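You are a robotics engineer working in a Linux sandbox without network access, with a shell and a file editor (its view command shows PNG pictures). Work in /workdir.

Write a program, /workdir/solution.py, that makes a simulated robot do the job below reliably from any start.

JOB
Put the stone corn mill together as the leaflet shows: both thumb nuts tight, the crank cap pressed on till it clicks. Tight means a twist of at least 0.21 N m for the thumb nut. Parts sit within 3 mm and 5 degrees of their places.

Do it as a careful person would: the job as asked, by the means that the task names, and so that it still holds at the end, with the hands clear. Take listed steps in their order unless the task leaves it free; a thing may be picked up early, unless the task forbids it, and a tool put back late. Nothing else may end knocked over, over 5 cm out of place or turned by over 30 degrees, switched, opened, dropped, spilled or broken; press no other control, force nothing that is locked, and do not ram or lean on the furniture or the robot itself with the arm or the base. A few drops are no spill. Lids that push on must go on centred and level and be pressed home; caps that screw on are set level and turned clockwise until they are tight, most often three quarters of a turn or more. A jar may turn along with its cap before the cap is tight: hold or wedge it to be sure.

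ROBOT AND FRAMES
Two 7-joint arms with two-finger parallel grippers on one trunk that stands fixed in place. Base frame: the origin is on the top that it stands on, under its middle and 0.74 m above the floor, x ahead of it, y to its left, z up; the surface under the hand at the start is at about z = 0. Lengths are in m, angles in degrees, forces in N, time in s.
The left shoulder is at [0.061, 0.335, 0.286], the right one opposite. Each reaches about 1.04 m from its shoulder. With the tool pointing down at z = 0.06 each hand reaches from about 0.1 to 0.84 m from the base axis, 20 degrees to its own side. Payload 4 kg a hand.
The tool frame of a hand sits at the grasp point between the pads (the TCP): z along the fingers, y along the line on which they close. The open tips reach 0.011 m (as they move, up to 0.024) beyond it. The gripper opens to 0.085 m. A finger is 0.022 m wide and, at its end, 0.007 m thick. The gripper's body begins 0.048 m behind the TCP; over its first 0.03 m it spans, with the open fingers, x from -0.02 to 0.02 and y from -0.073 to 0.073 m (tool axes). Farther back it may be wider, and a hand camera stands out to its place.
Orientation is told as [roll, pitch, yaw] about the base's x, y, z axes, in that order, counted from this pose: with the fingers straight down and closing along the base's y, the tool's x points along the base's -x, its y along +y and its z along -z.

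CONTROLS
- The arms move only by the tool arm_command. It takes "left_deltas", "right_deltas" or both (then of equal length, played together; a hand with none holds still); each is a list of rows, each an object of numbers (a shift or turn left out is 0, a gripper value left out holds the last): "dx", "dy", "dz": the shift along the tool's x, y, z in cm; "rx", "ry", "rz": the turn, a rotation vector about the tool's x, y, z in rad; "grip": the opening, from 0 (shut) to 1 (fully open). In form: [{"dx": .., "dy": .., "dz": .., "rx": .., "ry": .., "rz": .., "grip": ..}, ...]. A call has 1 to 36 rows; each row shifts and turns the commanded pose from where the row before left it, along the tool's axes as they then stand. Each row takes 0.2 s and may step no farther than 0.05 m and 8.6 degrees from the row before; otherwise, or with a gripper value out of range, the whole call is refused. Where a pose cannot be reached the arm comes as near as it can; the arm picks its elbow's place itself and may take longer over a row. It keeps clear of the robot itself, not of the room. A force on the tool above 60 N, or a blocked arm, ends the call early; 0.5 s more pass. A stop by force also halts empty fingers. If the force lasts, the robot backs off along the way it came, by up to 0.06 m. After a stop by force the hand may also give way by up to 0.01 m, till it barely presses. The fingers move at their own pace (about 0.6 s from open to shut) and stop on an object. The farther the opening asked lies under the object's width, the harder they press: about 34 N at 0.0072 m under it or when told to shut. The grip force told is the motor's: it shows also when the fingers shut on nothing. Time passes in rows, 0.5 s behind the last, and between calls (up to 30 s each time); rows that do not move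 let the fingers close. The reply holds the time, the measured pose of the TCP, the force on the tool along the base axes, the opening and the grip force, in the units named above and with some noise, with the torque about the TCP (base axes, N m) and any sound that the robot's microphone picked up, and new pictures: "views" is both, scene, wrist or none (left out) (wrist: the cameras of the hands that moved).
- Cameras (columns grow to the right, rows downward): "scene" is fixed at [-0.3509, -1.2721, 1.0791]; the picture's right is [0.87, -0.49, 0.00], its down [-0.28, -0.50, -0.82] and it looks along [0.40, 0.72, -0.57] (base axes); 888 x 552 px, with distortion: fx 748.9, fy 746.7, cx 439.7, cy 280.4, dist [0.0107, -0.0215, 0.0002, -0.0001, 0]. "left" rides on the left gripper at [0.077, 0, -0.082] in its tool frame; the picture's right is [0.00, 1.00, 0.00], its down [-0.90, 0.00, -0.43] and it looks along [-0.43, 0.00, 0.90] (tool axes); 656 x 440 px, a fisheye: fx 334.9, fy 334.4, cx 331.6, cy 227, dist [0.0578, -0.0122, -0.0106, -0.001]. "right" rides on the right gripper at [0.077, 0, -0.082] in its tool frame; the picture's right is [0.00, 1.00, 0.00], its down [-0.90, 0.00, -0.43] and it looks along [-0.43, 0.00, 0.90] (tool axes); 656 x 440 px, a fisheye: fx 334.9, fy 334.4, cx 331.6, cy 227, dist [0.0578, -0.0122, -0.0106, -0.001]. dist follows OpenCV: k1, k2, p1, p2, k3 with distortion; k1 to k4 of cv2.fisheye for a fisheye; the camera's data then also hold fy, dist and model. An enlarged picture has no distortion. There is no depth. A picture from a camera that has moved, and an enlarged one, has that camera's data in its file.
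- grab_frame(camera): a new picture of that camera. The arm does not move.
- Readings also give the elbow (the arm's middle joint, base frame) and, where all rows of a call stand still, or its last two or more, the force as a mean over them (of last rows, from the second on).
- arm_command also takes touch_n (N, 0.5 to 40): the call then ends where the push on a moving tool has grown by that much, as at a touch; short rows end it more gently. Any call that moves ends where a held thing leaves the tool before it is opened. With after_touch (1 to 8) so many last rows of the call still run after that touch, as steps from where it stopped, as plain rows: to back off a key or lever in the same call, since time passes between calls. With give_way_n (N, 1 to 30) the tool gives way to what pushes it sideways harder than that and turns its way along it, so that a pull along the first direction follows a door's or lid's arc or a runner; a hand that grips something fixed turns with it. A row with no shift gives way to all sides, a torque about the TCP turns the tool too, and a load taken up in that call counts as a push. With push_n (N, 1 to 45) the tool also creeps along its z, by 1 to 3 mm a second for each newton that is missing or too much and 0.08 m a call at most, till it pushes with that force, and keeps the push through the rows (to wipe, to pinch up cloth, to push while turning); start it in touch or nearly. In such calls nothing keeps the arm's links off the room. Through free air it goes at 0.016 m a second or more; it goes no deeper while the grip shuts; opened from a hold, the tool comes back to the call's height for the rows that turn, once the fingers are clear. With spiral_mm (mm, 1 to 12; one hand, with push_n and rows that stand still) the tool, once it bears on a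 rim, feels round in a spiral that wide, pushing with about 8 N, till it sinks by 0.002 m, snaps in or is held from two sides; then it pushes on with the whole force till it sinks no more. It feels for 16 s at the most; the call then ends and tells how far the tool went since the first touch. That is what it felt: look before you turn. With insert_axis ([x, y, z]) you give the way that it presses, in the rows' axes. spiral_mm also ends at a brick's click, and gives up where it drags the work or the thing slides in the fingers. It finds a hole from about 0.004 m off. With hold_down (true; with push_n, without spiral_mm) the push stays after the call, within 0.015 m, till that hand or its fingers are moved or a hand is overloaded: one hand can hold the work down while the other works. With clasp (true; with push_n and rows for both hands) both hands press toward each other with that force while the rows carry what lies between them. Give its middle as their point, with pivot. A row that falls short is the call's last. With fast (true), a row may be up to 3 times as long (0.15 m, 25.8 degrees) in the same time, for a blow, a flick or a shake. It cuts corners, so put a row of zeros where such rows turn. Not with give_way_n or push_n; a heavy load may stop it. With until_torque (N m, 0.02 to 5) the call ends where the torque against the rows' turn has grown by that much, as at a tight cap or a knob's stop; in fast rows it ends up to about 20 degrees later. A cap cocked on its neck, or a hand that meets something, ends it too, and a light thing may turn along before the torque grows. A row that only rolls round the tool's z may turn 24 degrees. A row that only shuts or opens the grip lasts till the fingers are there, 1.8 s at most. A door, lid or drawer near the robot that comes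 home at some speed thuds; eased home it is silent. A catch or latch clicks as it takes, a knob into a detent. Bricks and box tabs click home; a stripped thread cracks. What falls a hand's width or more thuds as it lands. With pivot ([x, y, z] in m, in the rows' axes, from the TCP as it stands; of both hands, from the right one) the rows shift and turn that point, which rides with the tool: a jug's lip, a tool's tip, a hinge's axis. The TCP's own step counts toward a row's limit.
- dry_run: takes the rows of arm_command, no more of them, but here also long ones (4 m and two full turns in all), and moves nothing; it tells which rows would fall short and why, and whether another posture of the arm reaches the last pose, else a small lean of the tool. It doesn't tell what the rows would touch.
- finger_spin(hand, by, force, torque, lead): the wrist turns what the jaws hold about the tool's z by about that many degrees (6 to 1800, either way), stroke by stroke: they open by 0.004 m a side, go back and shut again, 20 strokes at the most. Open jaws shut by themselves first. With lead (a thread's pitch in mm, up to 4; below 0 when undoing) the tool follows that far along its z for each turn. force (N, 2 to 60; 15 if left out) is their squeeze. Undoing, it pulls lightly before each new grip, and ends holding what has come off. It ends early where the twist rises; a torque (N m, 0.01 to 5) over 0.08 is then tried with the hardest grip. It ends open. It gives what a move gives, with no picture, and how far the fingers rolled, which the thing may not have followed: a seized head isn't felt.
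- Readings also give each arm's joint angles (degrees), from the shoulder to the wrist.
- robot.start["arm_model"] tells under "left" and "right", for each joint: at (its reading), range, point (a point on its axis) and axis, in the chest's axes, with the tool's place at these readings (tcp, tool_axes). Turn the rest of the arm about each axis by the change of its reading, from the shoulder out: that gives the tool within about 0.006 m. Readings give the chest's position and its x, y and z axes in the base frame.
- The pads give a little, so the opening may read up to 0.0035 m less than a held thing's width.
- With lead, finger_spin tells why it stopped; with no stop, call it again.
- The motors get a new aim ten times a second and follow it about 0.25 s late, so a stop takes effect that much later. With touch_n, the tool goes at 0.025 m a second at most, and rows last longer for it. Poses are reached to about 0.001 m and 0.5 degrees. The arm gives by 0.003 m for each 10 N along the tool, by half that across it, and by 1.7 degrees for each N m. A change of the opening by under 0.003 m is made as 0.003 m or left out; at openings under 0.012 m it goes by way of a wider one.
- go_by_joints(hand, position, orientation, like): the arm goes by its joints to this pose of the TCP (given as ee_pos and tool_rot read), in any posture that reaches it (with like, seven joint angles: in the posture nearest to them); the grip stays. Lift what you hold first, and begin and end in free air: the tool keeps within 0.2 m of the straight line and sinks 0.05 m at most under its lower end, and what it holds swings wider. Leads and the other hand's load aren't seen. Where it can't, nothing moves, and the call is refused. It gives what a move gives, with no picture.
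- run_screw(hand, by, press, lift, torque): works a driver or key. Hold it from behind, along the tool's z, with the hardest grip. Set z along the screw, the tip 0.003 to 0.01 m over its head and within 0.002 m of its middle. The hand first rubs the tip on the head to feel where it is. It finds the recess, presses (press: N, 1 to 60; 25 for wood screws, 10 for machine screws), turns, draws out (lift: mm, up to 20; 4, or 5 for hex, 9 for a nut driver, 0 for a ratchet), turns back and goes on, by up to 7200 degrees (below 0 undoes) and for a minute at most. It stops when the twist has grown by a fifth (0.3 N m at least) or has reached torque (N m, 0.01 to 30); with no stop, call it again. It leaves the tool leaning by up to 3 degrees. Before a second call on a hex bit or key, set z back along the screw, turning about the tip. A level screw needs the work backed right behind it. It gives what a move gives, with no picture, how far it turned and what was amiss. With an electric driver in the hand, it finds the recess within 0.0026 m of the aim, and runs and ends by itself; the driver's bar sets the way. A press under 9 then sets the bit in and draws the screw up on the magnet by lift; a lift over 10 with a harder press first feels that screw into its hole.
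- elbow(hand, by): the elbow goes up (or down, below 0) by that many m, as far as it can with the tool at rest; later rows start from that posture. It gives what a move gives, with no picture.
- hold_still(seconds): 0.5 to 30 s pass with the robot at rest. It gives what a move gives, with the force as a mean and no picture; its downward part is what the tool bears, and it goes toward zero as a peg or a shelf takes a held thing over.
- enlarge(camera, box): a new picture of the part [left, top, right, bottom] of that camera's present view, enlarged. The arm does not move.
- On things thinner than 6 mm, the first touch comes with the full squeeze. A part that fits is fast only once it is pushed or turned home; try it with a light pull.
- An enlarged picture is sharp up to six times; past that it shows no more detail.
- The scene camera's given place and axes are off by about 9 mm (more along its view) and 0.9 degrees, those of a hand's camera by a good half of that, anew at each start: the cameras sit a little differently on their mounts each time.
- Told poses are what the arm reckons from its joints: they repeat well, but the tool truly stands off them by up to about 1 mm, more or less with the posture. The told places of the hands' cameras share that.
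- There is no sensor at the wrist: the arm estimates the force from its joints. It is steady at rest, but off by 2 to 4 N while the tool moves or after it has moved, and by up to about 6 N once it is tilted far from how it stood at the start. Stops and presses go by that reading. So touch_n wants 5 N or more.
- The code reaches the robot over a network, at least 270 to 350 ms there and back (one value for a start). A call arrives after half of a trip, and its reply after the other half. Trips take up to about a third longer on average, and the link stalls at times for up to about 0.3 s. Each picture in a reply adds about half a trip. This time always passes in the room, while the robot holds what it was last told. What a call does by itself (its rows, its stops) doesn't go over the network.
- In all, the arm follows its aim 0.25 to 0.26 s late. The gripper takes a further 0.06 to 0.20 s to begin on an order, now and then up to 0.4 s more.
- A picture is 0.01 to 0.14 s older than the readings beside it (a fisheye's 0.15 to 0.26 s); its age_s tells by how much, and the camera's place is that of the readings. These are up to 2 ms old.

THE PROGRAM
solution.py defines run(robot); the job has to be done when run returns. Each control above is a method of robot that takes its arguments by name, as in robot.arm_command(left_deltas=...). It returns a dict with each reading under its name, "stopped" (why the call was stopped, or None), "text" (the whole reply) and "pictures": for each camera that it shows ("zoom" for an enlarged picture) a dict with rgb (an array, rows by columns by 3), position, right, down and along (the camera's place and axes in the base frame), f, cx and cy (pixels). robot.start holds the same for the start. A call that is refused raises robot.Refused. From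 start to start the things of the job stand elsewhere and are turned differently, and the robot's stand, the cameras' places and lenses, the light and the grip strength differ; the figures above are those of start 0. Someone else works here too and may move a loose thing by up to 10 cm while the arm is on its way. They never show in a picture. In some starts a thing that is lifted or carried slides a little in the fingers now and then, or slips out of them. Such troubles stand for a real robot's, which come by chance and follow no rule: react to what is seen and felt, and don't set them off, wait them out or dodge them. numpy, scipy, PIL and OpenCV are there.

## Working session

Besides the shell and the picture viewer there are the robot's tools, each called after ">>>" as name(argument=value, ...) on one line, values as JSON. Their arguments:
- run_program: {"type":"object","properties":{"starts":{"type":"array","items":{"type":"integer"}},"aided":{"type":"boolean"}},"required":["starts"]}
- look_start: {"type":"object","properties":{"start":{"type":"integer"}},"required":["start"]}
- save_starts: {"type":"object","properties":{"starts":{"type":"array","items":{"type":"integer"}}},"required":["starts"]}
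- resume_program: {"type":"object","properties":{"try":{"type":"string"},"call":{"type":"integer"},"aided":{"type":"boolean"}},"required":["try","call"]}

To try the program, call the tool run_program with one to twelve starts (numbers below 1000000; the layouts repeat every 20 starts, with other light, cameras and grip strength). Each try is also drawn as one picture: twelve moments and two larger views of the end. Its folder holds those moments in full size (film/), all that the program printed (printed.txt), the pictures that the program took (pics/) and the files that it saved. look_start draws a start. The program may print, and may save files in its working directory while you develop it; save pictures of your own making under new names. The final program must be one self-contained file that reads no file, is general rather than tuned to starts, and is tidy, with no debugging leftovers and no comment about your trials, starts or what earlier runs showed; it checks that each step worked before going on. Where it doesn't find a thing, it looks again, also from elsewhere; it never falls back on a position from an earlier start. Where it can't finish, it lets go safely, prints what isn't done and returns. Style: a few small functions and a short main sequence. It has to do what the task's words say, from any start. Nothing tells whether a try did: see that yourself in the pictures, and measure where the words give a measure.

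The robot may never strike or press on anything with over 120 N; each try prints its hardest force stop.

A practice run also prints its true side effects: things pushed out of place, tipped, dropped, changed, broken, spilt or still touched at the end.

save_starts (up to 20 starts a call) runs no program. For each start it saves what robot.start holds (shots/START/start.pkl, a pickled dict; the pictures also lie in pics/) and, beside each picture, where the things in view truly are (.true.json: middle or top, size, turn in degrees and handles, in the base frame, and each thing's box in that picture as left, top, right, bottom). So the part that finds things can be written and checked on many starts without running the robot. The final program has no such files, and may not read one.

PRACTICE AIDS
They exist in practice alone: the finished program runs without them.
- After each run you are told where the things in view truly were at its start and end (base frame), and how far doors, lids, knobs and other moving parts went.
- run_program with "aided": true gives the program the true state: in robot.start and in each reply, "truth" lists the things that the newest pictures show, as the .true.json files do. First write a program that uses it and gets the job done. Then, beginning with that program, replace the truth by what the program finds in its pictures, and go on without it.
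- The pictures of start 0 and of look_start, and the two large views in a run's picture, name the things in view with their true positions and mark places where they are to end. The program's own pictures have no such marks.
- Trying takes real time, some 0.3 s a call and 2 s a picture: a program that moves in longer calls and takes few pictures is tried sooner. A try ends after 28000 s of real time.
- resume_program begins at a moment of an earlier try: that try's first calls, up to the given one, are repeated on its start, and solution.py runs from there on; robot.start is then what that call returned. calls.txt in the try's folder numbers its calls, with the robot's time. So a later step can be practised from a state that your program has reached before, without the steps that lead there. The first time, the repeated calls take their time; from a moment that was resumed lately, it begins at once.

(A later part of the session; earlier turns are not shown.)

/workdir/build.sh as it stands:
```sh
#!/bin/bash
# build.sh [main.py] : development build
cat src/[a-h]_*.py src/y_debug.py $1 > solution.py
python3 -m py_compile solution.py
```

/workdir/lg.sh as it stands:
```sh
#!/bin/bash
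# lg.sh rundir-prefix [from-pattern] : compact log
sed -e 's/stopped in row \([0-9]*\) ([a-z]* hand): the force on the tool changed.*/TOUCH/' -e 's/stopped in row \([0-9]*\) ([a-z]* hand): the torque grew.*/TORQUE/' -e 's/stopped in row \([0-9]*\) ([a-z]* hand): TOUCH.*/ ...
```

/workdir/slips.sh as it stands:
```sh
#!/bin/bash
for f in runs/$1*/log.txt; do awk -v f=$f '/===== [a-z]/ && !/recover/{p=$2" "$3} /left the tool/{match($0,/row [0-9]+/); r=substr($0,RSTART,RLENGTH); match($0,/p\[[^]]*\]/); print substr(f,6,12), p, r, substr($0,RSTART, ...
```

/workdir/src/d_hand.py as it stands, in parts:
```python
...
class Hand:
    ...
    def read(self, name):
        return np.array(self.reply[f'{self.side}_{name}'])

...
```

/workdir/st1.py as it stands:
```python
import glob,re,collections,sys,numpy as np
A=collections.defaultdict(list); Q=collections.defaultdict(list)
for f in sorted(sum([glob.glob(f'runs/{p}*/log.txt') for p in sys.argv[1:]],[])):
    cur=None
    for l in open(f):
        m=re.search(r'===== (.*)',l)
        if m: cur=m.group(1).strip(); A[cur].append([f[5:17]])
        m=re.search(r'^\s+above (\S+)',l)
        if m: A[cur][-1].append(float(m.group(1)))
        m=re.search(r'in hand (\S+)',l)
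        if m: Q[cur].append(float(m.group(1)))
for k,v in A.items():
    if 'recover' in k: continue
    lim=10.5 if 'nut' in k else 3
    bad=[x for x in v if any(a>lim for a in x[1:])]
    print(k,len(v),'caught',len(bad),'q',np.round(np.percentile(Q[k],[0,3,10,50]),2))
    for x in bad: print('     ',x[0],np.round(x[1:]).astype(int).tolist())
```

>>> run_program(starts=[102,107,211,206,204,100,103,106,110,43,65,101], aided=true)

```text
start 102: the program crashed; ended at 580 s after 221 calls; force stops 0; side effects: none; picture: runs/034_start102/film.png
truly, at the start (base frame, m): masa pan middle [0.469, 0.311, 0.027], turned -137.0 degrees; mill spindle middle [0.482, 0.125, 0.097], turned -90.0 degrees; lower millstone middle [0.278, 0.312, 0.029], turned -173.0 degrees; upper millstone middle [0.277, 0.14, 0.03], turned -90.0 degrees; feed worm middle [0.372, -0.199, 0.041], turned -10.0 degrees; spacer sleeve middle [0.291, -0.309, 0.03], turned 37.0 degrees; spacer sleeve middle [0.453, -0.262, 0.03], turned -4.0 degrees; mill hopper middle [0.493, -0.357, 0.035], turned 0.0 degrees; mill crank middle [0.262, -0.382, 0.034], turned -149.0 degrees; thumb nut middle [0.254, -0.05, 0.021], turned -77.0 degrees; thumb nut middle [0.267, -0.161, 0.021], turned 177.0 degrees; crank cap middle [0.223, -0.138, 0.02], turned 92.0 degrees; mill foot middle [0.372, -0.04, 0.078], turned -90.0 degrees; white parts board middle [0.372, -0.04, 0.024], turned -90.0 degrees; mill leaflet middle [0.676, -0.061, 0.133], turned -89.0 degrees
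truly, at the end (base frame, m): masa pan middle [0.372, -0.04, 0.045], turned -179.0 degrees; mill spindle middle [0.373, -0.04, 0.115], turned -90.0 degrees; lower millstone middle [0.373, -0.04, 0.083], turned -158.0 degrees; upper millstone middle [0.373, -0.039, 0.104], turned -75.0 degrees; feed worm middle [0.372, -0.039, 0.129], turned 5.0 degrees; spacer sleeve middle [0.372, -0.135, 0.104], turned 81.0 degrees; spacer sleeve middle [0.372, 0.057, 0.104], turned 100.0 degrees; mill hopper middle [0.373, -0.04, 0.145], turned 90.0 degrees; mill crank middle [0.262, -0.382, 0.034], turned -149.0 degrees; thumb nut middle [0.372, 0.056, 0.143], turned 107.0 degrees; thumb nut middle [0.267, -0.161, 0.021], turned 177.0 degrees; crank cap middle [0.223, -0.138, 0.02], turned 92.0 degrees; mill foot middle [0.372, -0.04, 0.078], turned -90.0 degrees; white parts board middle [0.372, -0.04, 0.024], turned -90.0 degrees; mill leaflet middle [0.676, -0.061, 0.133], turned -89.0 degrees; red salsa jar middle [0.252, -0.535, 0.036], turned -100.0 degrees
the part slipped out of the fingers
Traceback (most recent call last):
  File "solution.py", line 1154, in run
    _run(Spy(robot))
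    ~~~~^^^^^^^^^^^^
  File "solution.py", line 1062, in run
    persist(bench, part)
    ~~~~~~~^^^^^^^^^^^^^
  File "solution.py", line 1049, in persist
    fit_part(bench, part)
    ~~~~~~~~^^^^^^^^^^^^^
  File "solution.py", line 1145, in fit_part
    note('=====', part.name); save_state(bench, CALLS[0]); _fit_part(bench, part)
                                                           ~~~~~~~~~^^^^^^^^^^^^^
  File "solution.py", line 982, in fit_part
    tighten(load, seat)
    ~~~~~~~^^^^^^^^^^^^
  File "solution.py", line 921, in tighten
    twists += [torque] * down
              ~~~~~~~~~^~~~~~
TypeError: can't multiply sequence by non-int of type 'numpy.bool'

start 107: the program crashed; ended at 526 s after 198 calls; force stops 0; side effects: none; picture: runs/034_start107/film.png
truly, at the start (base frame, m): masa pan middle [0.442, 0.255, 0.027], turned -90.0 degrees; mill spindle middle [0.482, 0.125, 0.097], turned -90.0 degrees; lower millstone middle [0.227, 0.318, 0.029], turned -26.0 degrees; upper millstone middle [0.248, 0.178, 0.03], turned -84.0 degrees; feed worm middle [0.526, -0.008, 0.041], turned -65.0 degrees; spacer sleeve middle [0.353, 0.122, 0.03], turned -28.0 degrees; spacer sleeve middle [0.227, -0.026, 0.03], turned -51.0 degrees; mill hopper middle [0.45, -0.405, 0.035], turned -85.0 degrees; mill crank middle [0.404, -0.249, 0.034], turned 13.0 degrees; thumb nut middle [0.289, -0.279, 0.021], turned 162.0 degrees; thumb nut middle [0.223, -0.356, 0.021], turned 2.0 degrees; crank cap middle [0.27, -0.36, 0.02], turned 52.0 degrees; mill foot middle [0.372, -0.04, 0.078], turned -90.0 degrees; mill leaflet middle [0.665, -0.046, 0.133], turned -93.0 degrees; white parts board middle [0.372, -0.04, 0.024], turned -90.0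 degrees
truly, at the end (base frame, m): masa pan middle [0.372, -0.04, 0.045], turned -119.0 degrees; mill spindle middle [0.373, -0.04, 0.115], turned -87.0 degrees; lower millstone middle [0.373, -0.041, 0.083], turned -6.0 degrees; upper millstone middle [0.373, -0.041, 0.104], turned 77.0 degrees; feed worm middle [0.373, -0.04, 0.129], turned -50.0 degrees; spacer sleeve middle [0.372, -0.136, 0.104], turned -84.0 degrees; spacer sleeve middle [0.372, 0.056, 0.104], turned -35.0 degrees; mill hopper middle [0.372, -0.04, 0.145], turned 90.0 degrees; mill crank middle [0.404, -0.249, 0.034], turned 13.0 degrees; thumb nut middle [0.372, 0.056, 0.143], turned -95.0 degrees; thumb nut middle [0.223, -0.356, 0.021], turned 2.0 degrees; crank cap middle [0.27, -0.36, 0.02], turned 52.0 degrees; mill foot middle [0.372, -0.04, 0.078], turned -90.0 degrees; white parts board middle [0.372, -0.04, 0.024], turned -90.0 degrees; mill leaflet middle [0.665, -0.046, 0.133], turned -93.0 degrees; red salsa jar middle [0.252, -0.535, 0.036], turned -100.0 degrees
Traceback (most recent call last):
  File "solution.py", line 1154, in run
    _run(Spy(robot))
    ~~~~^^^^^^^^^^^^
  File "solution.py", line 1062, in run
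    persist(bench, part)
    ~~~~~~~^^^^^^^^^^^^^
  File "solution.py", line 1049, in persist
    fit_part(bench, part)
    ~~~~~~~~^^^^^^^^^^^^^
  File "solution.py", line 1145, in fit_part
    note('=====', part.name); save_state(bench, CALLS[0]); _fit_part(bench, part)
                                                           ~~~~~~~~~^^^^^^^^^^^^^
  File "solution.py", line 982, in fit_part
    tighten(load, seat)
    ~~~~~~~^^^^^^^^^^^^
  File "solution.py", line 921, in tighten
    twists += [torque] * down
              ~~~~~~~~~^~~~~~
TypeError: can't multiply sequence by non-int of type 'numpy.bool'

start 211: the program crashed; ended at 606 s after 222 calls; force stops 0; side effects: none; picture: runs/034_start211/film.png
truly, at the start (base frame, m): masa pan middle [0.442, 0.305, 0.027], turned -90.0 degrees; mill spindle middle [0.482, 0.175, 0.097], turned -90.0 degrees; lower millstone middle [0.25, 0.352, 0.029], turned 145.0 degrees; upper millstone middle [0.277, 0.19, 0.03], turned -90.0 degrees; feed worm middle [0.525, 0.202, 0.041], turned 5.0 degrees; spacer sleeve middle [0.293, -0.284, 0.03], turned 116.0 degrees; spacer sleeve middle [0.226, -0.075, 0.03], turned -38.0 degrees; mill hopper middle [0.462, -0.252, 0.035], turned -90.0 degrees; mill crank middle [0.322, -0.181, 0.034], turned 26.0 degrees; thumb nut middle [0.31, -0.332, 0.021], turned -30.0 degrees; thumb nut middle [0.247, -0.281, 0.021], turned 170.0 degrees; crank cap middle [0.228, -0.185, 0.02], turned 91.0 degrees; mill foot middle [0.372, 0.01, 0.078], turned -90.0 degrees; white parts board middle [0.372, 0.01, 0.024], turned -90.0 degrees; mill leaflet middle [0.653, 0.016, 0.133], turned -91.0 degrees
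truly, at the end (base frame, m): masa pan middle [0.373, 0.009, 0.045], turned -134.0 degrees; mill spindle middle [0.373, 0.01, 0.115], turned -87.0 degrees; lower millstone middle [0.373, 0.01, 0.083], turned 160.0 degrees; upper millstone middle [0.374, 0.011, 0.104], turned -75.0 degrees; feed worm middle [0.373, 0.01, 0.129], turned -39.0 degrees; spacer sleeve middle [0.372, 0.106, 0.104], turned 63.0 degrees; spacer sleeve middle [0.372, -0.086, 0.104], turned -38.0 degrees; mill hopper middle [0.372, 0.01, 0.145], turned -90.0 degrees; mill crank middle [0.322, -0.181, 0.034], turned 26.0 degrees; thumb nut middle [0.31, -0.332, 0.021], turned -30.0 degrees; thumb nut middle [0.372, 0.106, 0.143], turned -55.0 degrees; crank cap middle [0.228, -0.185, 0.02], turned 91.0 degrees; mill foot middle [0.372, 0.01, 0.078], turned -90.0 degrees; white parts board middle [0.372, 0.01, 0.024], turned -90.0 degrees; mill leaflet middle [0.653, 0.016, 0.133], turned -91.0 degrees; red salsa jar middle [0.252, -0.485, 0.036], turned -100.0 degrees
the part slipped out of the fingers
Traceback (most recent call last):
  File "solution.py", line 1154, in run
    _run(Spy(robot))
    ~~~~^^^^^^^^^^^^
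  File "solution.py", line 1062, in run
    persist(bench, part)
    ~~~~~~~^^^^^^^^^^^^^
  File "solution.py", line 1049, in persist
    fit_part(bench, part)
    ~~~~~~~~^^^^^^^^^^^^^
  File "solution.py", line 1145, in fit_part
    note('=====', part.name); save_state(bench, CALLS[0]); _fit_part(bench, part)
                                                           ~~~~~~~~~^^^^^^^^^^^^^
  File "solution.py", line 982, in fit_part
    tighten(load, seat)
    ~~~~~~~^^^^^^^^^^^^
  File "solution.py", line 921, in tighten
    twists += [torque] * down
              ~~~~~~~~~^~~~~~
TypeError: can't multiply sequence by non-int of type 'numpy.bool'

start 206: the program crashed; ended at 515 s after 199 calls; force stops 0; side effects: none; picture: runs/034_start206/film.png
truly, at the start (base frame, m): masa pan middle [0.479, 0.313, 0.027], turned 127.0 degrees; mill spindle middle [0.482, 0.125, 0.097], turned -90.0 degrees; lower millstone middle [0.266, 0.302, 0.029], turned -147.0 degrees; upper millstone middle [0.277, 0.14, 0.03], turned -90.0 degrees; feed worm middle [0.492, -0.142, 0.041], turned -8.0 degrees; spacer sleeve middle [0.277, -0.308, 0.03], turned 138.0 degrees; spacer sleeve middle [0.311, -0.257, 0.03], turned -19.0 degrees; mill hopper middle [0.462, -0.302, 0.035], turned -90.0 degrees; mill crank middle [0.236, -0.123, 0.034], turned -72.0 degrees; thumb nut middle [0.346, -0.343, 0.021], turned -106.0 degrees; thumb nut middle [0.267, -0.378, 0.021], turned -90.0 degrees; crank cap middle [0.229, -0.338, 0.02], turned -74.0 degrees; mill leaflet middle [0.664, -0.027, 0.133], turned -87.0 degrees; mill foot middle [0.372, -0.04, 0.078], turned -90.0 degrees; white parts board middle [0.372, -0.04, 0.024], turned -90.0 degrees;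 red salsa jar middle [0.252, -0.535, 0.036], turned -100.0 degrees
truly, at the end (base frame, m): masa pan middle [0.372, -0.04, 0.045], turned 84.0 degrees; mill spindle middle [0.373, -0.04, 0.115], turned -97.0 degrees; lower millstone middle [0.373, -0.04, 0.083], turned -132.0 degrees; upper millstone middle [0.374, -0.04, 0.104], turned -74.0 degrees; feed worm middle [0.373, -0.041, 0.129], turned 21.0 degrees; spacer sleeve middle [0.372, 0.057, 0.104], turned -99.0 degrees; spacer sleeve middle [0.372, -0.136, 0.104], turned -1.0 degrees; mill hopper middle [0.372, -0.04, 0.145], turned -90.0 degrees; mill crank middle [0.236, -0.123, 0.034], turned -72.0 degrees; thumb nut middle [0.372, 0.056, 0.143], turned 34.0 degrees; thumb nut middle [0.267, -0.378, 0.021], turned -90.0 degrees; crank cap middle [0.229, -0.338, 0.02], turned -74.0 degrees; mill foot middle [0.372, -0.04, 0.078], turned -90.0 degrees; white parts board middle [0.372, -0.04, 0.024], turned -90.0 degrees; mill leaflet middle [0.664, -0.027, 0.133], turned -87.0 degrees
Traceback (most recent call last):
  File "solution.py", line 1154, in run
    _run(Spy(robot))
    ~~~~^^^^^^^^^^^^
  File "solution.py", line 1062, in run
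    persist(bench, part)
    ~~~~~~~^^^^^^^^^^^^^
  File "solution.py", line 1049, in persist
    fit_part(bench, part)
    ~~~~~~~~^^^^^^^^^^^^^
  File "solution.py", line 1145, in fit_part
    note('=====', part.name); save_state(bench, CALLS[0]); _fit_part(bench, part)
                                                           ~~~~~~~~~^^^^^^^^^^^^^
  File "solution.py", line 982, in fit_part
    tighten(load, seat)
    ~~~~~~~^^^^^^^^^^^^
  File "solution.py", line 921, in tighten
    twists += [torque] * down
              ~~~~~~~~~^~~~~~
TypeError: can't multiply sequence by non-int of type 'numpy.bool'

start 204: the program crashed; ended at 504 s after 191 calls; force stops 0; side effects: none; picture: runs/034_start204/film.png
truly, at the start (base frame, m): masa pan middle [0.453, 0.285, 0.027], turned -179.0 degrees; mill spindle middle [0.482, 0.125, 0.097], turned -90.0 degrees; lower millstone middle [0.286, 0.294, 0.029], turned -104.0 degrees; upper millstone middle [0.277, 0.14, 0.03], turned -90.0 degrees; feed worm middle [0.526, 0.019, 0.041], turned 92.0 degrees; spacer sleeve middle [0.255, -0.026, 0.03], turned -94.0 degrees; spacer sleeve middle [0.246, -0.121, 0.03], turned -138.0 degrees; mill hopper middle [0.492, -0.346, 0.035], turned -91.0 degrees; mill crank middle [0.34, -0.395, 0.034], turned -45.0 degrees; thumb nut middle [0.297, -0.295, 0.021], turned -52.0 degrees; thumb nut middle [0.39, -0.305, 0.021], turned -71.0 degrees; crank cap middle [0.321, -0.227, 0.02], turned 2.0 degrees; mill foot middle [0.372, -0.04, 0.078], turned -90.0 degrees; mill leaflet middle [0.671, 0.082, 0.133], turned -90.0 degrees; white parts board middle [0.372, -0.04, 0.024], turned -90.0 degrees
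truly, at the end (base frame, m): masa pan middle [0.371, -0.04, 0.045], turned 137.0 degrees; mill spindle middle [0.373, -0.041, 0.115], turned -93.0 degrees; lower millstone middle [0.373, -0.04, 0.083], turned -96.0 degrees; upper millstone middle [0.374, -0.039, 0.104], turned -75.0 degrees; feed worm middle [0.373, -0.041, 0.129], turned 66.0 degrees; spacer sleeve middle [0.372, -0.136, 0.104], turned -80.0 degrees; spacer sleeve middle [0.372, 0.056, 0.104], turned -110.0 degrees; mill hopper middle [0.372, -0.041, 0.145], turned -90.0 degrees; mill crank middle [0.34, -0.395, 0.034], turned -45.0 degrees; thumb nut middle [0.297, -0.295, 0.021], turned -52.0 degrees; thumb nut middle [0.372, 0.056, 0.143], turned 70.0 degrees; crank cap middle [0.321, -0.227, 0.02], turned 2.0 degrees; mill foot middle [0.372, -0.04, 0.078], turned -90.0 degrees; white parts board middle [0.372, -0.04, 0.024], turned -90.0 degrees; mill leaflet middle [0.671, 0.082, 0.133], turned -90.0 degrees
Traceback (most recent call last):
  File "solution.py", line 1154, in run
    _run(Spy(robot))
    ~~~~^^^^^^^^^^^^
  File "solution.py", line 1062, in run
    persist(bench, part)
    ~~~~~~~^^^^^^^^^^^^^
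  File "solution.py", line 1049, in persist
    fit_part(bench, part)
    ~~~~~~~~^^^^^^^^^^^^^
  File "solution.py", line 1145, in fit_part
    note('=====', part.name); save_state(bench, CALLS[0]); _fit_part(bench, part)
                                                           ~~~~~~~~~^^^^^^^^^^^^^
  File "solution.py", line 982, in fit_part
    tighten(load, seat)
    ~~~~~~~^^^^^^^^^^^^
  File "solution.py", line 921, in tighten
    twists += [torque] * down
              ~~~~~~~~~^~~~~~
TypeError: can't multiply sequence by non-int of type 'numpy.bool'

start 100: the program crashed; ended at 493 s after 191 calls; force stops 0; side effects: none; picture: runs/034_start100/film.png
truly, at the start (base frame, m): masa pan middle [0.52, 0.31, 0.027], turned -158.0 degrees; mill spindle middle [0.482, 0.125, 0.097], turned -90.0 degrees; lower millstone middle [0.277, 0.275, 0.029], turned -90.0 degrees; upper millstone middle [0.277, 0.14, 0.03], turned -90.0 degrees; feed worm middle [0.503, -0.019, 0.041], turned 131.0 degrees; spacer sleeve middle [0.376, -0.242, 0.03], turned -102.0 degrees; spacer sleeve middle [0.223, -0.338, 0.03], turned 103.0 degrees; mill hopper middle [0.462, -0.302, 0.035], turned -90.0 degrees; mill crank middle [0.332, -0.297, 0.034], turned -90.0 degrees; thumb nut middle [0.281, -0.338, 0.021], turned 169.0 degrees; thumb nut middle [0.311, -0.396, 0.021], turned 57.0 degrees; crank cap middle [0.25, -0.087, 0.02], turned -166.0 degrees; mill foot middle [0.372, -0.04, 0.078], turned -90.0 degrees; white parts board middle [0.372, -0.04, 0.024], turned -90.0 degrees; mill leaflet middle [0.663, -0.078, 0.133], turned -88.0 degrees
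truly, at the end (base frame, m): masa pan middle [0.372, -0.04, 0.045], turned 126.0 degrees; mill spindle middle [0.373, -0.04, 0.115], turned -85.0 degrees; lower millstone middle [0.373, -0.039, 0.083], turned -75.0 degrees; upper millstone middle [0.374, -0.039, 0.104], turned -75.0 degrees; feed worm middle [0.372, -0.04, 0.129], turned 126.0 degrees; spacer sleeve middle [0.372, -0.136, 0.104], turned -74.0 degrees; spacer sleeve middle [0.372, 0.056, 0.104], turned -80.0 degrees; mill hopper middle [0.371, -0.04, 0.145], turned -90.0 degrees; mill crank middle [0.332, -0.297, 0.034], turned -90.0 degrees; thumb nut middle [0.281, -0.338, 0.021], turned 169.0 degrees; thumb nut middle [0.372, 0.056, 0.143], turned 176.0 degrees; crank cap middle [0.25, -0.087, 0.02], turned -166.0 degrees; mill foot middle [0.372, -0.04, 0.078], turned -90.0 degrees; white parts board middle [0.372, -0.04, 0.024], turned -90.0 degrees; mill leaflet middle [0.663, -0.078, 0.133], turned -88.0 degrees
Traceback (most recent call last):
  File "solution.py", line 1154, in run
    _run(Spy(robot))
    ~~~~^^^^^^^^^^^^
  File "solution.py", line 1062, in run
    persist(bench, part)
    ~~~~~~~^^^^^^^^^^^^^
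  File "solution.py", line 1049, in persist
    fit_part(bench, part)
    ~~~~~~~~^^^^^^^^^^^^^
  File "solution.py", line 1145, in fit_part
    note('=====', part.name); save_state(bench, CALLS[0]); _fit_part(bench, part)
                                                           ~~~~~~~~~^^^^^^^^^^^^^
  File "solution.py", line 982, in fit_part
    tighten(load, seat)
    ~~~~~~~^^^^^^^^^^^^
  File "solution.py", line 921, in tighten
    twists += [torque] * down
              ~~~~~~~~~^~~~~~
TypeError: can't multiply sequence by non-int of type 'numpy.bool'

start 103: the program crashed; ended at 678 s after 257 calls; force stops 0; side effects: none; picture: runs/034_start103/film.png
truly, at the start (base frame, m): masa pan middle [0.389, 0.376, 0.027], turned -82.0 degrees; mill spindle middle [0.432, 0.175, 0.097], turned -90.0 degrees; lower millstone middle [0.196, 0.322, 0.029], turned -62.0 degrees; upper millstone middle [0.227, 0.19, 0.03], turned -90.0 degrees; feed worm middle [0.324, 0.187, 0.041], turned 70.0 degrees; spacer sleeve middle [0.182, 0.049, 0.03], turned -7.0 degrees; spacer sleeve middle [0.191, -0.102, 0.03], turned 103.0 degrees; mill hopper middle [0.412, -0.252, 0.035], turned -90.0 degrees; mill crank middle [0.238, -0.259, 0.034], turned -170.0 degrees; thumb nut middle [0.292, -0.355, 0.021], turned -92.0 degrees; thumb nut middle [0.215, -0.357, 0.021], turned 82.0 degrees; crank cap middle [0.207, -0.002, 0.02], turned -109.0 degrees; mill foot middle [0.322, 0.01, 0.078], turned -90.0 degrees; mill leaflet middle [0.612, -0.078, 0.133], turned -87.0 degrees; white parts board middle [0.322, 0.01, 0.024], turned -90.0 degrees
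truly, at the end (base frame, m): masa pan middle [0.321, 0.009, 0.045], turned -120.0 degrees; mill spindle middle [0.323, 0.01, 0.115], turned -86.0 degrees; lower millstone middle [0.323, 0.01, 0.083], turned -6.0 degrees; upper millstone middle [0.322, 0.009, 0.104], turned -59.0 degrees; feed worm middle [0.323, 0.011, 0.129], turned 55.0 degrees; spacer sleeve middle [0.322, 0.106, 0.104], turned -5.0 degrees; spacer sleeve middle [0.323, -0.086, 0.104], turned 111.0 degrees; mill hopper middle [0.322, 0.01, 0.145], turned -90.0 degrees; mill crank middle [0.238, -0.259, 0.034], turned -170.0 degrees; thumb nut middle [0.292, -0.355, 0.021], turned -92.0 degrees; thumb nut middle [0.322, 0.106, 0.143], turned 155.0 degrees; crank cap middle [0.207, -0.002, 0.02], turned -109.0 degrees; mill foot middle [0.322, 0.01, 0.078], turned -90.0 degrees; white parts board middle [0.322, 0.01, 0.024], turned -90.0 degrees; mill leaflet middle [0.612, -0.078, 0.133], turned -87.0 degrees
the pan is not where it was
the part slipped out of the fingers
Traceback (most recent call last):
  File "solution.py", line 1154, in run
    _run(Spy(robot))
    ~~~~^^^^^^^^^^^^
  File "solution.py", line 1062, in run
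    persist(bench, part)
    ~~~~~~~^^^^^^^^^^^^^
  File "solution.py", line 1049, in persist
    fit_part(bench, part)
    ~~~~~~~~^^^^^^^^^^^^^
  File "solution.py", line 1145, in fit_part
    note('=====', part.name); save_state(bench, CALLS[0]); _fit_part(bench, part)
                                                           ~~~~~~~~~^^^^^^^^^^^^^
  File "solution.py", line 982, in fit_part
    tighten(load, seat)
    ~~~~~~~^^^^^^^^^^^^
  File "solution.py", line 921, in tighten
    twists += [torque] * down
              ~~~~~~~~~^~~~~~
TypeError: can't multiply sequence by non-int of type 'numpy.bool'

start 106: the program crashed; ended at 642 s after 243 calls; force stops 0; side effects: none; picture: runs/034_start106/film.png
truly, at the start (base frame, m): masa pan middle [0.479, 0.313, 0.027], turned 127.0 degrees; mill spindle middle [0.482, 0.125, 0.097], turned -90.0 degrees; lower millstone middle [0.266, 0.302, 0.029], turned -147.0 degrees; upper millstone middle [0.277, 0.14, 0.03], turned -90.0 degrees; feed worm middle [0.492, -0.142, 0.041], turned -8.0 degrees; spacer sleeve middle [0.277, -0.308, 0.03], turned 138.0 degrees; spacer sleeve middle [0.311, -0.257, 0.03], turned -19.0 degrees; mill hopper middle [0.462, -0.302, 0.035], turned -90.0 degrees; mill crank middle [0.236, -0.123, 0.034], turned -72.0 degrees; thumb nut middle [0.346, -0.343, 0.021], turned -106.0 degrees; thumb nut middle [0.267, -0.378, 0.021], turned -90.0 degrees; crank cap middle [0.229, -0.338, 0.02], turned -74.0 degrees; mill foot middle [0.372, -0.04, 0.078], turned -90.0 degrees; mill leaflet middle [0.664, -0.027, 0.133], turned -87.0 degrees; white parts board middle [0.372, -0.04, 0.024], turned -90.0 degrees
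truly, at the end (base frame, m): masa pan middle [0.372, -0.041, 0.045], turned 83.0 degrees; mill spindle middle [0.373, -0.04, 0.115], turned -94.0 degrees; lower millstone middle [0.373, -0.04, 0.083], turned -134.0 degrees; upper millstone middle [0.373, -0.04, 0.104], turned -75.0 degrees; feed worm middle [0.372, -0.041, 0.129], turned 22.0 degrees; spacer sleeve middle [0.372, 0.056, 0.104], turned 65.0 degrees; spacer sleeve middle [0.372, -0.136, 0.104], turned -3.0 degrees; mill hopper middle [0.372, -0.04, 0.145], turned -90.0 degrees; mill crank middle [0.236, -0.123, 0.034], turned -72.0 degrees; thumb nut middle [0.372, 0.056, 0.143], turned 63.0 degrees; thumb nut middle [0.267, -0.378, 0.021], turned -90.0 degrees; crank cap middle [0.229, -0.338, 0.02], turned -74.0 degrees; mill foot middle [0.372, -0.04, 0.078], turned -90.0 degrees; white parts board middle [0.372, -0.04, 0.024], turned -90.0 degrees; mill leaflet middle [0.664, -0.027, 0.133], turned -87.0 degrees
the part slipped out of the fingers
the thumb nut is not where it was
Traceback (most recent call last):
  File "solution.py", line 1154, in run
    _run(Spy(robot))
    ~~~~^^^^^^^^^^^^
  File "solution.py", line 1062, in run
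    persist(bench, part)
    ~~~~~~~^^^^^^^^^^^^^
  File "solution.py", line 1049, in persist
    fit_part(bench, part)
    ~~~~~~~~^^^^^^^^^^^^^
  File "solution.py", line 1145, in fit_part
    note('=====', part.name); save_state(bench, CALLS[0]); _fit_part(bench, part)
                                                           ~~~~~~~~~^^^^^^^^^^^^^
  File "solution.py", line 982, in fit_part
    tighten(load, seat)
    ~~~~~~~^^^^^^^^^^^^
  File "solution.py", line 921, in tighten
    twists += [torque] * down
              ~~~~~~~~~^~~~~~
TypeError: can't multiply sequence by non-int of type 'numpy.bool'

start 110: the program crashed; ended at 601 s after 222 calls; force stops 0; side effects: none; picture: runs/034_start110/film.png
truly, at the start (base frame, m): masa pan middle [0.442, 0.255, 0.027], turned -90.0 degrees; mill spindle middle [0.482, 0.125, 0.097], turned -90.0 degrees; lower millstone middle [0.277, 0.275, 0.029], turned -90.0 degrees; upper millstone middle [0.277, 0.14, 0.03], turned -90.0 degrees; feed worm middle [0.53, 0.079, 0.041], turned -169.0 degrees; spacer sleeve middle [0.32, -0.199, 0.03], turned 177.0 degrees; spacer sleeve middle [0.23, -0.318, 0.03], turned 147.0 degrees; mill hopper middle [0.459, -0.334, 0.035], turned 79.0 degrees; mill crank middle [0.303, -0.29, 0.034], turned -90.0 degrees; thumb nut middle [0.251, -0.119, 0.021], turned 10.0 degrees; thumb nut middle [0.226, -0.187, 0.021], turned 90.0 degrees; crank cap middle [0.253, 0.026, 0.02], turned 15.0 degrees; mill foot middle [0.372, -0.04, 0.078], turned -90.0 degrees; white parts board middle [0.372, -0.04, 0.024], turned -90.0 degrees; mill leaflet middle [0.667, 0.008, 0.133], turned -87.0 degrees
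truly, at the end (base frame, m): masa pan middle [0.371, -0.039, 0.045], turned -121.0 degrees; mill spindle middle [0.373, -0.04, 0.115], turned -89.0 degrees; lower millstone middle [0.373, -0.039, 0.083], turned -76.0 degrees; upper millstone middle [0.372, -0.04, 0.104], turned -75.0 degrees; feed worm middle [0.373, -0.04, 0.129], turned 176.0 degrees; spacer sleeve middle [0.373, -0.136, 0.104], turned 133.0 degrees; spacer sleeve middle [0.372, 0.056, 0.104], turned -47.0 degrees; mill hopper middle [0.372, -0.04, 0.145], turned 90.0 degrees; mill crank middle [0.303, -0.29, 0.034], turned -90.0 degrees; thumb nut middle [0.372, 0.056, 0.143], turned 133.0 degrees; thumb nut middle [0.226, -0.187, 0.021], turned 90.0 degrees; crank cap middle [0.253, 0.026, 0.02], turned 15.0 degrees; mill foot middle [0.372, -0.04, 0.078], turned -90.0 degrees; white parts board middle [0.372, -0.04, 0.024], turned -90.0 degrees; mill leaflet middle [0.667, 0.008, 0.133], turned -87.0 degrees; red salsa jar middle [0.252, -0.535, 0.036], turned -100.0 degrees
the part slipped out of the fingers
Traceback (most recent call last):
  File "solution.py", line 1154, in run
    _run(Spy(robot))
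    ~~~~^^^^^^^^^^^^
  File "solution.py", line 1062, in run
    persist(bench, part)
    ~~~~~~~^^^^^^^^^^^^^
  File "solution.py", line 1049, in persist
    fit_part(bench, part)
    ~~~~~~~~^^^^^^^^^^^^^
  File "solution.py", line 1145, in fit_part
    note('=====', part.name); save_state(bench, CALLS[0]); _fit_part(bench, part)
                                                           ~~~~~~~~~^^^^^^^^^^^^^
  File "solution.py", line 982, in fit_part
    tighten(load, seat)
    ~~~~~~~^^^^^^^^^^^^
  File "solution.py", line 921, in tighten
    twists += [torque] * down
              ~~~~~~~~~^~~~~~
TypeError: can't multiply sequence by non-int of type 'numpy.bool'

start 43: the program crashed; ended at 630 s after 237 calls; force stops 0; side effects: none; picture: runs/034_start43/film.png
truly, at the start (base frame, m): masa pan middle [0.389, 0.376, 0.027], turned -82.0 degrees; mill spindle middle [0.432, 0.175, 0.097], turned -90.0 degrees; lower millstone middle [0.196, 0.322, 0.029], turned -62.0 degrees; upper millstone middle [0.227, 0.19, 0.03], turned -90.0 degrees; feed worm middle [0.324, 0.187, 0.041], turned 70.0 degrees; spacer sleeve middle [0.182, 0.049, 0.03], turned -7.0 degrees; spacer sleeve middle [0.191, -0.102, 0.03], turned 103.0 degrees; mill hopper middle [0.412, -0.252, 0.035], turned -90.0 degrees; mill crank middle [0.238, -0.259, 0.034], turned -170.0 degrees; thumb nut middle [0.292, -0.355, 0.021], turned -92.0 degrees; thumb nut middle [0.215, -0.357, 0.021], turned 82.0 degrees; crank cap middle [0.207, -0.002, 0.02], turned -109.0 degrees; mill leaflet middle [0.612, -0.078, 0.133], turned -87.0 degrees; mill foot middle [0.322, 0.01, 0.078], turned -90.0 degrees; white parts board middle [0.322, 0.01, 0.024], turned -90.0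 degrees
truly, at the end (base frame, m): masa pan middle [0.322, 0.01, 0.045], turned -147.0 degrees; mill spindle middle [0.323, 0.01, 0.115], turned -89.0 degrees; lower millstone middle [0.323, 0.01, 0.083], turned -22.0 degrees; upper millstone middle [0.323, 0.011, 0.104], turned -61.0 degrees; feed worm middle [0.324, 0.01, 0.129], turned 66.0 degrees; spacer sleeve middle [0.322, -0.086, 0.104], turned -36.0 degrees; spacer sleeve middle [0.322, 0.106, 0.104], turned 132.0 degrees; mill hopper middle [0.322, 0.01, 0.145], turned -90.0 degrees; mill crank middle [0.238, -0.259, 0.034], turned -170.0 degrees; thumb nut middle [0.292, -0.355, 0.021], turned -92.0 degrees; thumb nut middle [0.322, 0.106, 0.143], turned 169.0 degrees; crank cap middle [0.207, -0.002, 0.02], turned -109.0 degrees; mill foot middle [0.322, 0.01, 0.078], turned -90.0 degrees; white parts board middle [0.322, 0.01, 0.024], turned -90.0 degrees; mill leaflet middle [0.612, -0.078, 0.133], turned -87.0 degrees
the part slipped out of the fingers
Traceback (most recent call last):
  File "solution.py", line 1154, in run
    _run(Spy(robot))
    ~~~~^^^^^^^^^^^^
  File "solution.py", line 1062, in run
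    persist(bench, part)
    ~~~~~~~^^^^^^^^^^^^^
  File "solution.py", line 1049, in persist
    fit_part(bench, part)
    ~~~~~~~~^^^^^^^^^^^^^
  File "solution.py", line 1145, in fit_part
    note('=====', part.name); save_state(bench, CALLS[0]); _fit_part(bench, part)
                                                           ~~~~~~~~~^^^^^^^^^^^^^
  File "solution.py", line 982, in fit_part
    tighten(load, seat)
    ~~~~~~~^^^^^^^^^^^^
  File "solution.py", line 921, in tighten
    twists += [torque] * down
              ~~~~~~~~~^~~~~~
TypeError: can't multiply sequence by non-int of type 'numpy.bool'

start 65: the program crashed; ended at 596 s after 220 calls; force stops 0; side effects: none; picture: runs/034_start65/film.png
truly, at the start (base frame, m): masa pan middle [0.509, 0.295, 0.027], turned 109.0 degrees; mill spindle middle [0.482, 0.125, 0.097], turned -90.0 degrees; lower millstone middle [0.269, 0.309, 0.029], turned 14.0 degrees; upper millstone middle [0.277, 0.14, 0.03], turned -90.0 degrees; feed worm middle [0.51, -0.022, 0.041], turned 129.0 degrees; spacer sleeve middle [0.251, -0.407, 0.03], turned 176.0 degrees; spacer sleeve middle [0.232, -0.236, 0.03], turned -15.0 degrees; mill hopper middle [0.485, -0.366, 0.035], turned -151.0 degrees; mill crank middle [0.332, -0.297, 0.034], turned -90.0 degrees; thumb nut middle [0.276, -0.329, 0.021], turned -138.0 degrees; thumb nut middle [0.31, -0.391, 0.021], turned -16.0 degrees; crank cap middle [0.257, 0.03, 0.02], turned -41.0 degrees; mill foot middle [0.372, -0.04, 0.078], turned -90.0 degrees; mill leaflet middle [0.662, -0.04, 0.133], turned -90.0 degrees; white parts board middle [0.372, -0.04, 0.024], turned -90.0 degrees; red salsa jar middle [0.252, -0.535, 0.036], turned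 -100.0 degrees
truly, at the end (base frame, m): masa pan middle [0.372, -0.04, 0.045], turned 31.0 degrees; mill spindle middle [0.373, -0.04, 0.115], turned -94.0 degrees; lower millstone middle [0.373, -0.04, 0.083], turned 37.0 degrees; upper millstone middle [0.372, -0.039, 0.104], turned -75.0 degrees; feed worm middle [0.373, -0.04, 0.129], turned 128.0 degrees; spacer sleeve middle [0.373, 0.056, 0.104], turned 146.0 degrees; spacer sleeve middle [0.372, -0.135, 0.104], turned -15.0 degrees; mill hopper middle [0.372, -0.04, 0.145], turned -90.0 degrees; mill crank middle [0.332, -0.297, 0.034], turned -90.0 degrees; thumb nut middle [0.276, -0.329, 0.021], turned -138.0 degrees; thumb nut middle [0.372, 0.056, 0.143], turned 104.0 degrees; crank cap middle [0.257, 0.03, 0.02], turned -41.0 degrees; mill foot middle [0.372, -0.04, 0.078], turned -90.0 degrees; white parts board middle [0.372, -0.04, 0.024], turned -90.0 degrees; mill leaflet middle [0.662, -0.04, 0.133], turned -90.0 degrees
the part slipped out of the fingers
Traceback (most recent call last):
  File "solution.py", line 1154, in run
    _run(Spy(robot))
    ~~~~^^^^^^^^^^^^
  File "solution.py", line 1062, in run
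    persist(bench, part)
    ~~~~~~~^^^^^^^^^^^^^
  File "solution.py", line 1049, in persist
    fit_part(bench, part)
    ~~~~~~~~^^^^^^^^^^^^^
  File "solution.py", line 1145, in fit_part
    note('=====', part.name); save_state(bench, CALLS[0]); _fit_part(bench, part)
                                                           ~~~~~~~~~^^^^^^^^^^^^^
  File "solution.py", line 982, in fit_part
    tighten(load, seat)
    ~~~~~~~^^^^^^^^^^^^
  File "solution.py", line 921, in tighten
    twists += [torque] * down
              ~~~~~~~~~^~~~~~
TypeError: can't multiply sequence by non-int of type 'numpy.bool'

start 101: the program crashed; ended at 540 s after 197 calls; force stops 0; side effects: none; picture: runs/034_start101/film.png
truly, at the start (base frame, m): masa pan middle [0.42, 0.276, 0.027], turned -126.0 degrees; mill spindle middle [0.432, 0.075, 0.097], turned -90.0 degrees; lower millstone middle [0.227, 0.225, 0.029], turned -90.0 degrees; upper millstone middle [0.227, 0.09, 0.03], turned -90.0 degrees; feed worm middle [0.475, -0.173, 0.041], turned 57.0 degrees; spacer sleeve middle [0.323, -0.343, 0.03], turned -155.0 degrees; spacer sleeve middle [0.173, -0.242, 0.03], turned -36.0 degrees; mill hopper middle [0.412, -0.352, 0.035], turned -90.0 degrees; mill crank middle [0.282, -0.347, 0.034], turned -90.0 degrees; thumb nut middle [0.214, -0.254, 0.021], turned -92.0 degrees; thumb nut middle [0.324, -0.409, 0.021], turned -74.0 degrees; crank cap middle [0.208, 0.007, 0.02], turned -153.0 degrees; mill leaflet middle [0.613, -0.081, 0.133], turned -90.0 degrees; mill foot middle [0.322, -0.09, 0.078], turned -90.0 degrees; white parts board middle [0.322, -0.09, 0.024], turned -90.0 degrees
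truly, at the end (base frame, m): masa pan middle [0.323, -0.09, 0.045], turned -169.0 degrees; mill spindle middle [0.323, -0.09, 0.115], turned -97.0 degrees; lower millstone middle [0.323, -0.09, 0.083], turned -66.0 degrees; upper millstone middle [0.324, -0.089, 0.104], turned 45.0 degrees; feed worm middle [0.324, -0.09, 0.129], turned 87.0 degrees; spacer sleeve middle [0.322, -0.186, 0.104], turned -126.0 degrees; spacer sleeve middle [0.322, 0.006, 0.104], turned -51.0 degrees; mill hopper middle [0.322, -0.089, 0.145], turned 90.0 degrees; mill crank middle [0.282, -0.347, 0.034], turned -90.0 degrees; thumb nut middle [0.322, 0.006, 0.143], turned -34.0 degrees; thumb nut middle [0.324, -0.409, 0.021], turned -74.0 degrees; crank cap middle [0.208, 0.007, 0.02], turned -153.0 degrees; mill foot middle [0.322, -0.09, 0.078], turned -90.0 degrees; white parts board middle [0.322, -0.09, 0.024], turned -90.0 degrees; mill leaflet middle [0.613, -0.081, 0.133], turned -90.0 degrees; red salsa jar middle [0.202, -0.585, 0.036], turned -100.0 degrees
Traceback (most recent call last):
  File "solution.py", line 1154, in run
    _run(Spy(robot))
    ~~~~^^^^^^^^^^^^
  File "solution.py", line 1062, in run
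    persist(bench, part)
    ~~~~~~~^^^^^^^^^^^^^
  File "solution.py", line 1049, in persist
    fit_part(bench, part)
    ~~~~~~~~^^^^^^^^^^^^^
  File "solution.py", line 1145, in fit_part
    note('=====', part.name); save_state(bench, CALLS[0]); _fit_part(bench, part)
                                                           ~~~~~~~~~^^^^^^^^^^^^^
  File "solution.py", line 982, in fit_part
    tighten(load, seat)
    ~~~~~~~^^^^^^^^^^^^
  File "solution.py", line 921, in tighten
    twists += [torque] * down
              ~~~~~~~~~^~~~~~
TypeError: can't multiply sequence by non-int of type 'numpy.bool'
```

```bash
cd /workdir && python3 - <<'EOF'
s=open('src/f_job.py').read()
s=s.replace("        twists += [torque] * down\n","        if down:\n            twists.append(torque)\n")
open('src/f_job.py','w').write(s)
EOF
./slips.sh 034 | cut -c1-200; python3 st1.py 034 | cut -c1-250; grep -A1 '===== thumb' runs/034_start107/log.txt runs/034_start206/log.txt; cat m6.py
```

```text
034_start102 pan  row 4 p[469.0, 311.2, 146.9]
       NOW masa pan [0.471, 0.311, 0.027] yaw -135.0 tilt 0
034_start103 PRINT the pan is not where it was
       NOW masa pan [0.396, 0.311, 0.027] yaw -83.0 tilt 0
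034_start103 pan  SLID in hand 0.67 [-0.01, -0.3, 3.5] true-seen [0.4, -0.5, 0.7] tilt 1
034_start103 sleeve  row 1 p[190.9, -101.5, 72.4]
       NOW spacer sleeve [0.182, 0.049, 0.03] yaw -7.0 tilt 0
       NOW spacer sleeve [0.192, -0.102, 0.03] yaw 82.0 tilt 0
034_start106 upper stone SLID in hand 0.82 [3.99, -0.09, 5.5] true-seen [0.3, 0.4, 0.4] tilt 1
034_start106 hopper  row 4 p[405.2, -301.0, 93.8]
       NOW mill hopper [0.457, -0.301, 0.035] yaw -89.0 tilt 0
034_start106 PRINT the thumb nut is not where it was
       NOW thumb nut [0.394, -0.387, 0.021] yaw -95.0 tilt 0
       NOW thumb nut [0.267, -0.378, 0.021] yaw -90.0 tilt 0
034_start110 pan  row 7 p[441.7, 254.5, 236.0]
       NOW masa pan [0.445, 0.255, 0.027] yaw -92.0 tilt 0
034_start211 pan  row 3 p[440.6, 304.8, 138.2]
       NOW masa pan [0.442, 0.306, 0.027] yaw -89.0 tilt 0
034_start43/ lower stone row 9 p[205.3, 319.5, 279.6]
       NOW lower millstone [0.204, 0.342, 0.029] yaw -69.0 tilt 0
       NOW upper millstone [0.227, 0.19, 0.03] yaw -90.0 tilt 0
034_start65/ pan  row 4 p[508.3, 294.7, 146.0]
       NOW masa pan [0.51, 0.296, 0.027] yaw 108.0 tilt 0
pan 17 caught 0 q [0.64 0.64 0.65 0.76]
spindle 12 caught 0 q [0.73 0.74 0.75 0.79]
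lower stone 13 caught 0 q [0.76 0.76 0.77 0.8 ]
upper stone 12 caught 0 q [0.82 0.83 0.85 0.89]
worm 12 caught 1 q [0.85 0.85 0.86 0.9 ]
      034_start107 [73, 0]
sleeve 25 caught 1 q [0.45 0.53 0.56 0.65]
      034_start206 [41, 56, 0]
hopper 13 caught 0 q [0.7  0.7  0.71 0.75]
thumb nut 13 caught 0 q [0.64 0.65 0.66 0.69]
runs/034_start107/log.txt:    ===== thumb nut
runs/034_start107/log.txt-== state 180 after call 180
--
runs/034_start206/log.txt:    ===== thumb nut
runs/034_start206/log.txt-== state 182 after call 182
def run(robot):
    b = load_state(robot, STATE)
    try:
        for part in b.parts: persist(b, part)
        point_crank(b, b.parts[-2])
    except Trouble as t: print(t)
    let_go(b)
    for t in b.hands[0].robot.grab_frame(camera='scene')['truth']: log('END', t['name'], t['centre'], 'yaw', t['yaw'], 'tilt', t['tilt'])
```

```bash
cd /workdir && W=200 ./lg.sh 034_start206 '===== sleeve' | awk '/===== hopper/{exit} 1' | grep -v "^== " | tail -32; W=200 ./lg.sh 034_start107 '===== worm' | awk '/===== sleeve/{exit} 1' | tail -18;  (cat m6.py; echo "STATE='/workdir/runs/034_start107/state_180.pkl'") > /tmp/m.py; ./build.sh /tmp/m.py
```

```text
#141 t366 r {'grip': 32.0} p[368.3,58.2,128.4] d[0.0,0.0,-0.1] F[2,2,1] w31.5 ey-0.13  
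#142 t368 r  p[367.9,58.4,216.3] d[-0.4,0.2,0.2] F[1,1,0] w31.5 ey-0.15  
    (o143) [true-seen [0.5,0.3,0.5] tilt 0 yaw -99 seen 120]    seated 0.66 [-0.71,0.52,-0.54] [-0.13,0.21,0.0]
    ===== sleeve
#144 t376 r  p[401.5,-499.2,340.2] d[1.5,0.7,0.2] F[3,1,1] w31.5 ey-0.36  
#145 t379 r go_by_joints p[399.9,-499.6,340.0] d[-1.6,-0.4,-0.2] F[1,0,0] w31.5 ey-0.33  
#146 t380 r {'grip': 32.0} p[400.0,-499.6,339.9] d[0.1,0.0,-0.1] F[1,0,1] w31.5 ey-0.33  
#147 t384 r  p[314.6,-255.4,106.3] d[0.4,0.0,0.6] F[1,0,1] w31.5 ey-0.28  
    (o148) [true-seen [-0.3,0.0,0.0] tilt 0 yaw -19 seen 0]    locate 0.78 [-0.74,-1.02] 0.05
#149 t386 r  p[314.3,-256.2,106.1] d[0.8,0.2,-0.2] F[2,1,1] w31.5 ey-0.28  
#150 t389 r {'touch_n': 10} p[313.9,-256.6,53.7] d[0.4,-0.2,-0.0] F[2,-1,1] w31.5 ey-0.27  
#151 t391 r {'grip': 0.0} p[313.9,-256.7,54.1] d[0.3,-0.2,0.4] F[2,-1,1] w19.5 ey-0.27  
#152 t392 r  p[313.2,-256.9,74.0] d[-0.5,-0.3,0.2] F[2,0,-1] w19.5 ey-0.27  
#153 t396 r  p[374.7,-134.1,216.4] d[0.2,0.3,0.3] F[1,0,2] w19.5 ey-0.25  
    (o154) [true-seen [-0.1,-0.3,0.4] tilt 0 yaw -4 seen 15]    in hand 0.71 [-0.43,0.08,-0.24] [0.09,-0.9,-0.1]
#155 t398 r  p[374.5,-134.2,216.4] d[0.0,0.1,-0.0] F[1,0,2] w19.5 ey-0.25  
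#156 t402 r {'touch_n': 7} p[374.5,-134.2,168.4] d[0.0,0.1,58.9] F[1,1,1] w19.5 ey-0.24 TOUCH
    above 40.55
    (o157) [true-seen [-0.2,0.7,0.4] tilt 0 yaw -3 seen 15]    in hand 0.7 [-0.45,0.07,-0.29] [-0.06,-1.8,0.12]
#158 t406 r  p[375.1,-133.6,216.2] d[0.6,0.6,0.4] F[2,1,0] w19.5 ey-0.25  
    (o159) [true-seen [0.1,0.1,0.6] tilt 0 yaw -3 seen 15]    in hand 0.69 [-0.41,0.08,-0.34] [-0.06,-1.88,0.12]
#160 t408 r  p[374.9,-133.7,215.9] d[0.7,0.8,-0.3] F[1,1,0] w19.5 ey-0.25  
#161 t412 r {'touch_n': 7} p[374.5,-134.6,183.4] d[0.1,-0.4,73.9] F[2,0,0] w19.5 ey-0.25 TOUCH
    above 55.61
    (o162) [true-seen [0.6,-0.0,0.4] tilt 1 yaw -2 seen 15]    in hand 0.72 [-0.45,0.07,-0.31] [-0.03,-2.02,0.08]
#163 t422 r {'push_n': 10,'spiral_mm': 4} p[373.3,-135.3,127.5] d[-1.2,-0.7,-55.9] F[2,0,0] w19.2 ey-0.23 stopped in row 1 (right hand): it sank and bears again,or is held from two sides; the commande
    TEXT ['the right tool went since the first touch: [-0.0013,-0.0009,0.0]','stopped in row 1 (right hand): it sank and bears again,or is held from two sides; the commanded pose is now the measured o
#164 t424 r {'touch_n': 7} p[373.3,-135.3,127.5] d[0.0,0.0,59.6] F[2,0,0] w19.2 ey-0.23 TOUCH
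    above -0.37
#165 t425 r {'grip': 32.0} p[373.3,-135.3,127.5] d[0.0,0.0,0.0] F[2,0,0] w32.0 ey-0.23  
#166 t427 r  p[373.2,-135.1,216.4] d[-0.1,0.2,0.5] F[1,1,0] w32.0 ey-0.25  
    (o167) [true-seen [0.1,0.3,-0.0] tilt 0 yaw -1 seen 15]    seated 0.71 [-0.4,-0.55,0.04] [-0.04,0.38,-0.0]
#120 t317 r {'touch_n': 10} p[525.7,-7.7,72.7] d[-0.0,0.2,-0.3] F[0,-2,2] w35.6 ey-0.19  
#121 t318 r {'grip': 0.0} p[525.8,-7.8,73.0] d[0.1,0.1,0.1] F[0,-2,3] w22.7 ey-0.19  
#122 t320 r  p[526.5,-7.8,93.0] d[0.8,0.0,0.1] F[0,0,1] w22.7 ey-0.19  
#123 t324 r  p[373.1,-39.4,290.2] d[-0.2,0.5,0.2] F[2,0,0] w22.7 ey-0.26  
    (o124) [true-seen [0.0,0.4,-0.4] tilt 1 yaw -50 seen 15]    in hand 0.9 [-0.04,-0.09,-0.2] [-0.27,-0.03,0.01]
#125 t326 r  p[373.3,-39.4,289.8] d[-0.2,0.6,-0.4] F[2,0,0] w22.7 ey-0.26  
#126 t331 r {'touch_n': 7} p[373.6,-39.8,233.5] d[0.2,0.0,51.4] F[-1,-1,0] w22.7 ey-0.25 TOUCH
    above 72.7
    (o127) [true-seen [0.8,-0.3,0.3] tilt 0 yaw -50 seen 15]    in hand 0.86 [-0.07,-0.09,-0.17] [-0.27,-0.01,0.01]
#128 t335 r  p[373.7,-39.2,290.3] d[0.1,0.6,0.5] F[-1,-2,0] w22.7 ey-0.26  
    (o129) [true-seen [-0.2,0.1,-0.4] tilt 0 yaw -50 seen 15]    in hand 0.86 [-0.12,-0.12,-0.13] [-0.12,-0.14,0.01]
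#130 t337 r  p[373.7,-39.2,290.2] d[0.2,0.8,-0.1] F[-1,-2,0] w22.7 ey-0.26  
#131 t345 r {'touch_n': 7} p[372.9,-40.0,182.1] d[-0.7,-0.3,-1.7] F[0,-2,1] w22.7 ey-0.24  
#132 t348 r {'touch_n': 7} p[373.0,-39.7,160.9] d[-0.6,0.0,60.0] F[1,-1,2] w22.7 ey-0.24 TOUCH
    above 0.03
#133 t349 r {'grip': 35.0} p[373.1,-39.6,160.8] d[0.1,0.1,-0.1] F[2,-1,2] w35.3 ey-0.24  
#134 t351 r  p[373.1,-39.5,290.4] d[0.0,0.1,0.6] F[-1,-2,2] w35.3 ey-0.26  
    (o135) [true-seen [0.2,-0.3,0.1] tilt 0 yaw -50 seen 15]    seated 0.76 [0.67,0.16,-0.06] [0.04,0.08,0.0]
```

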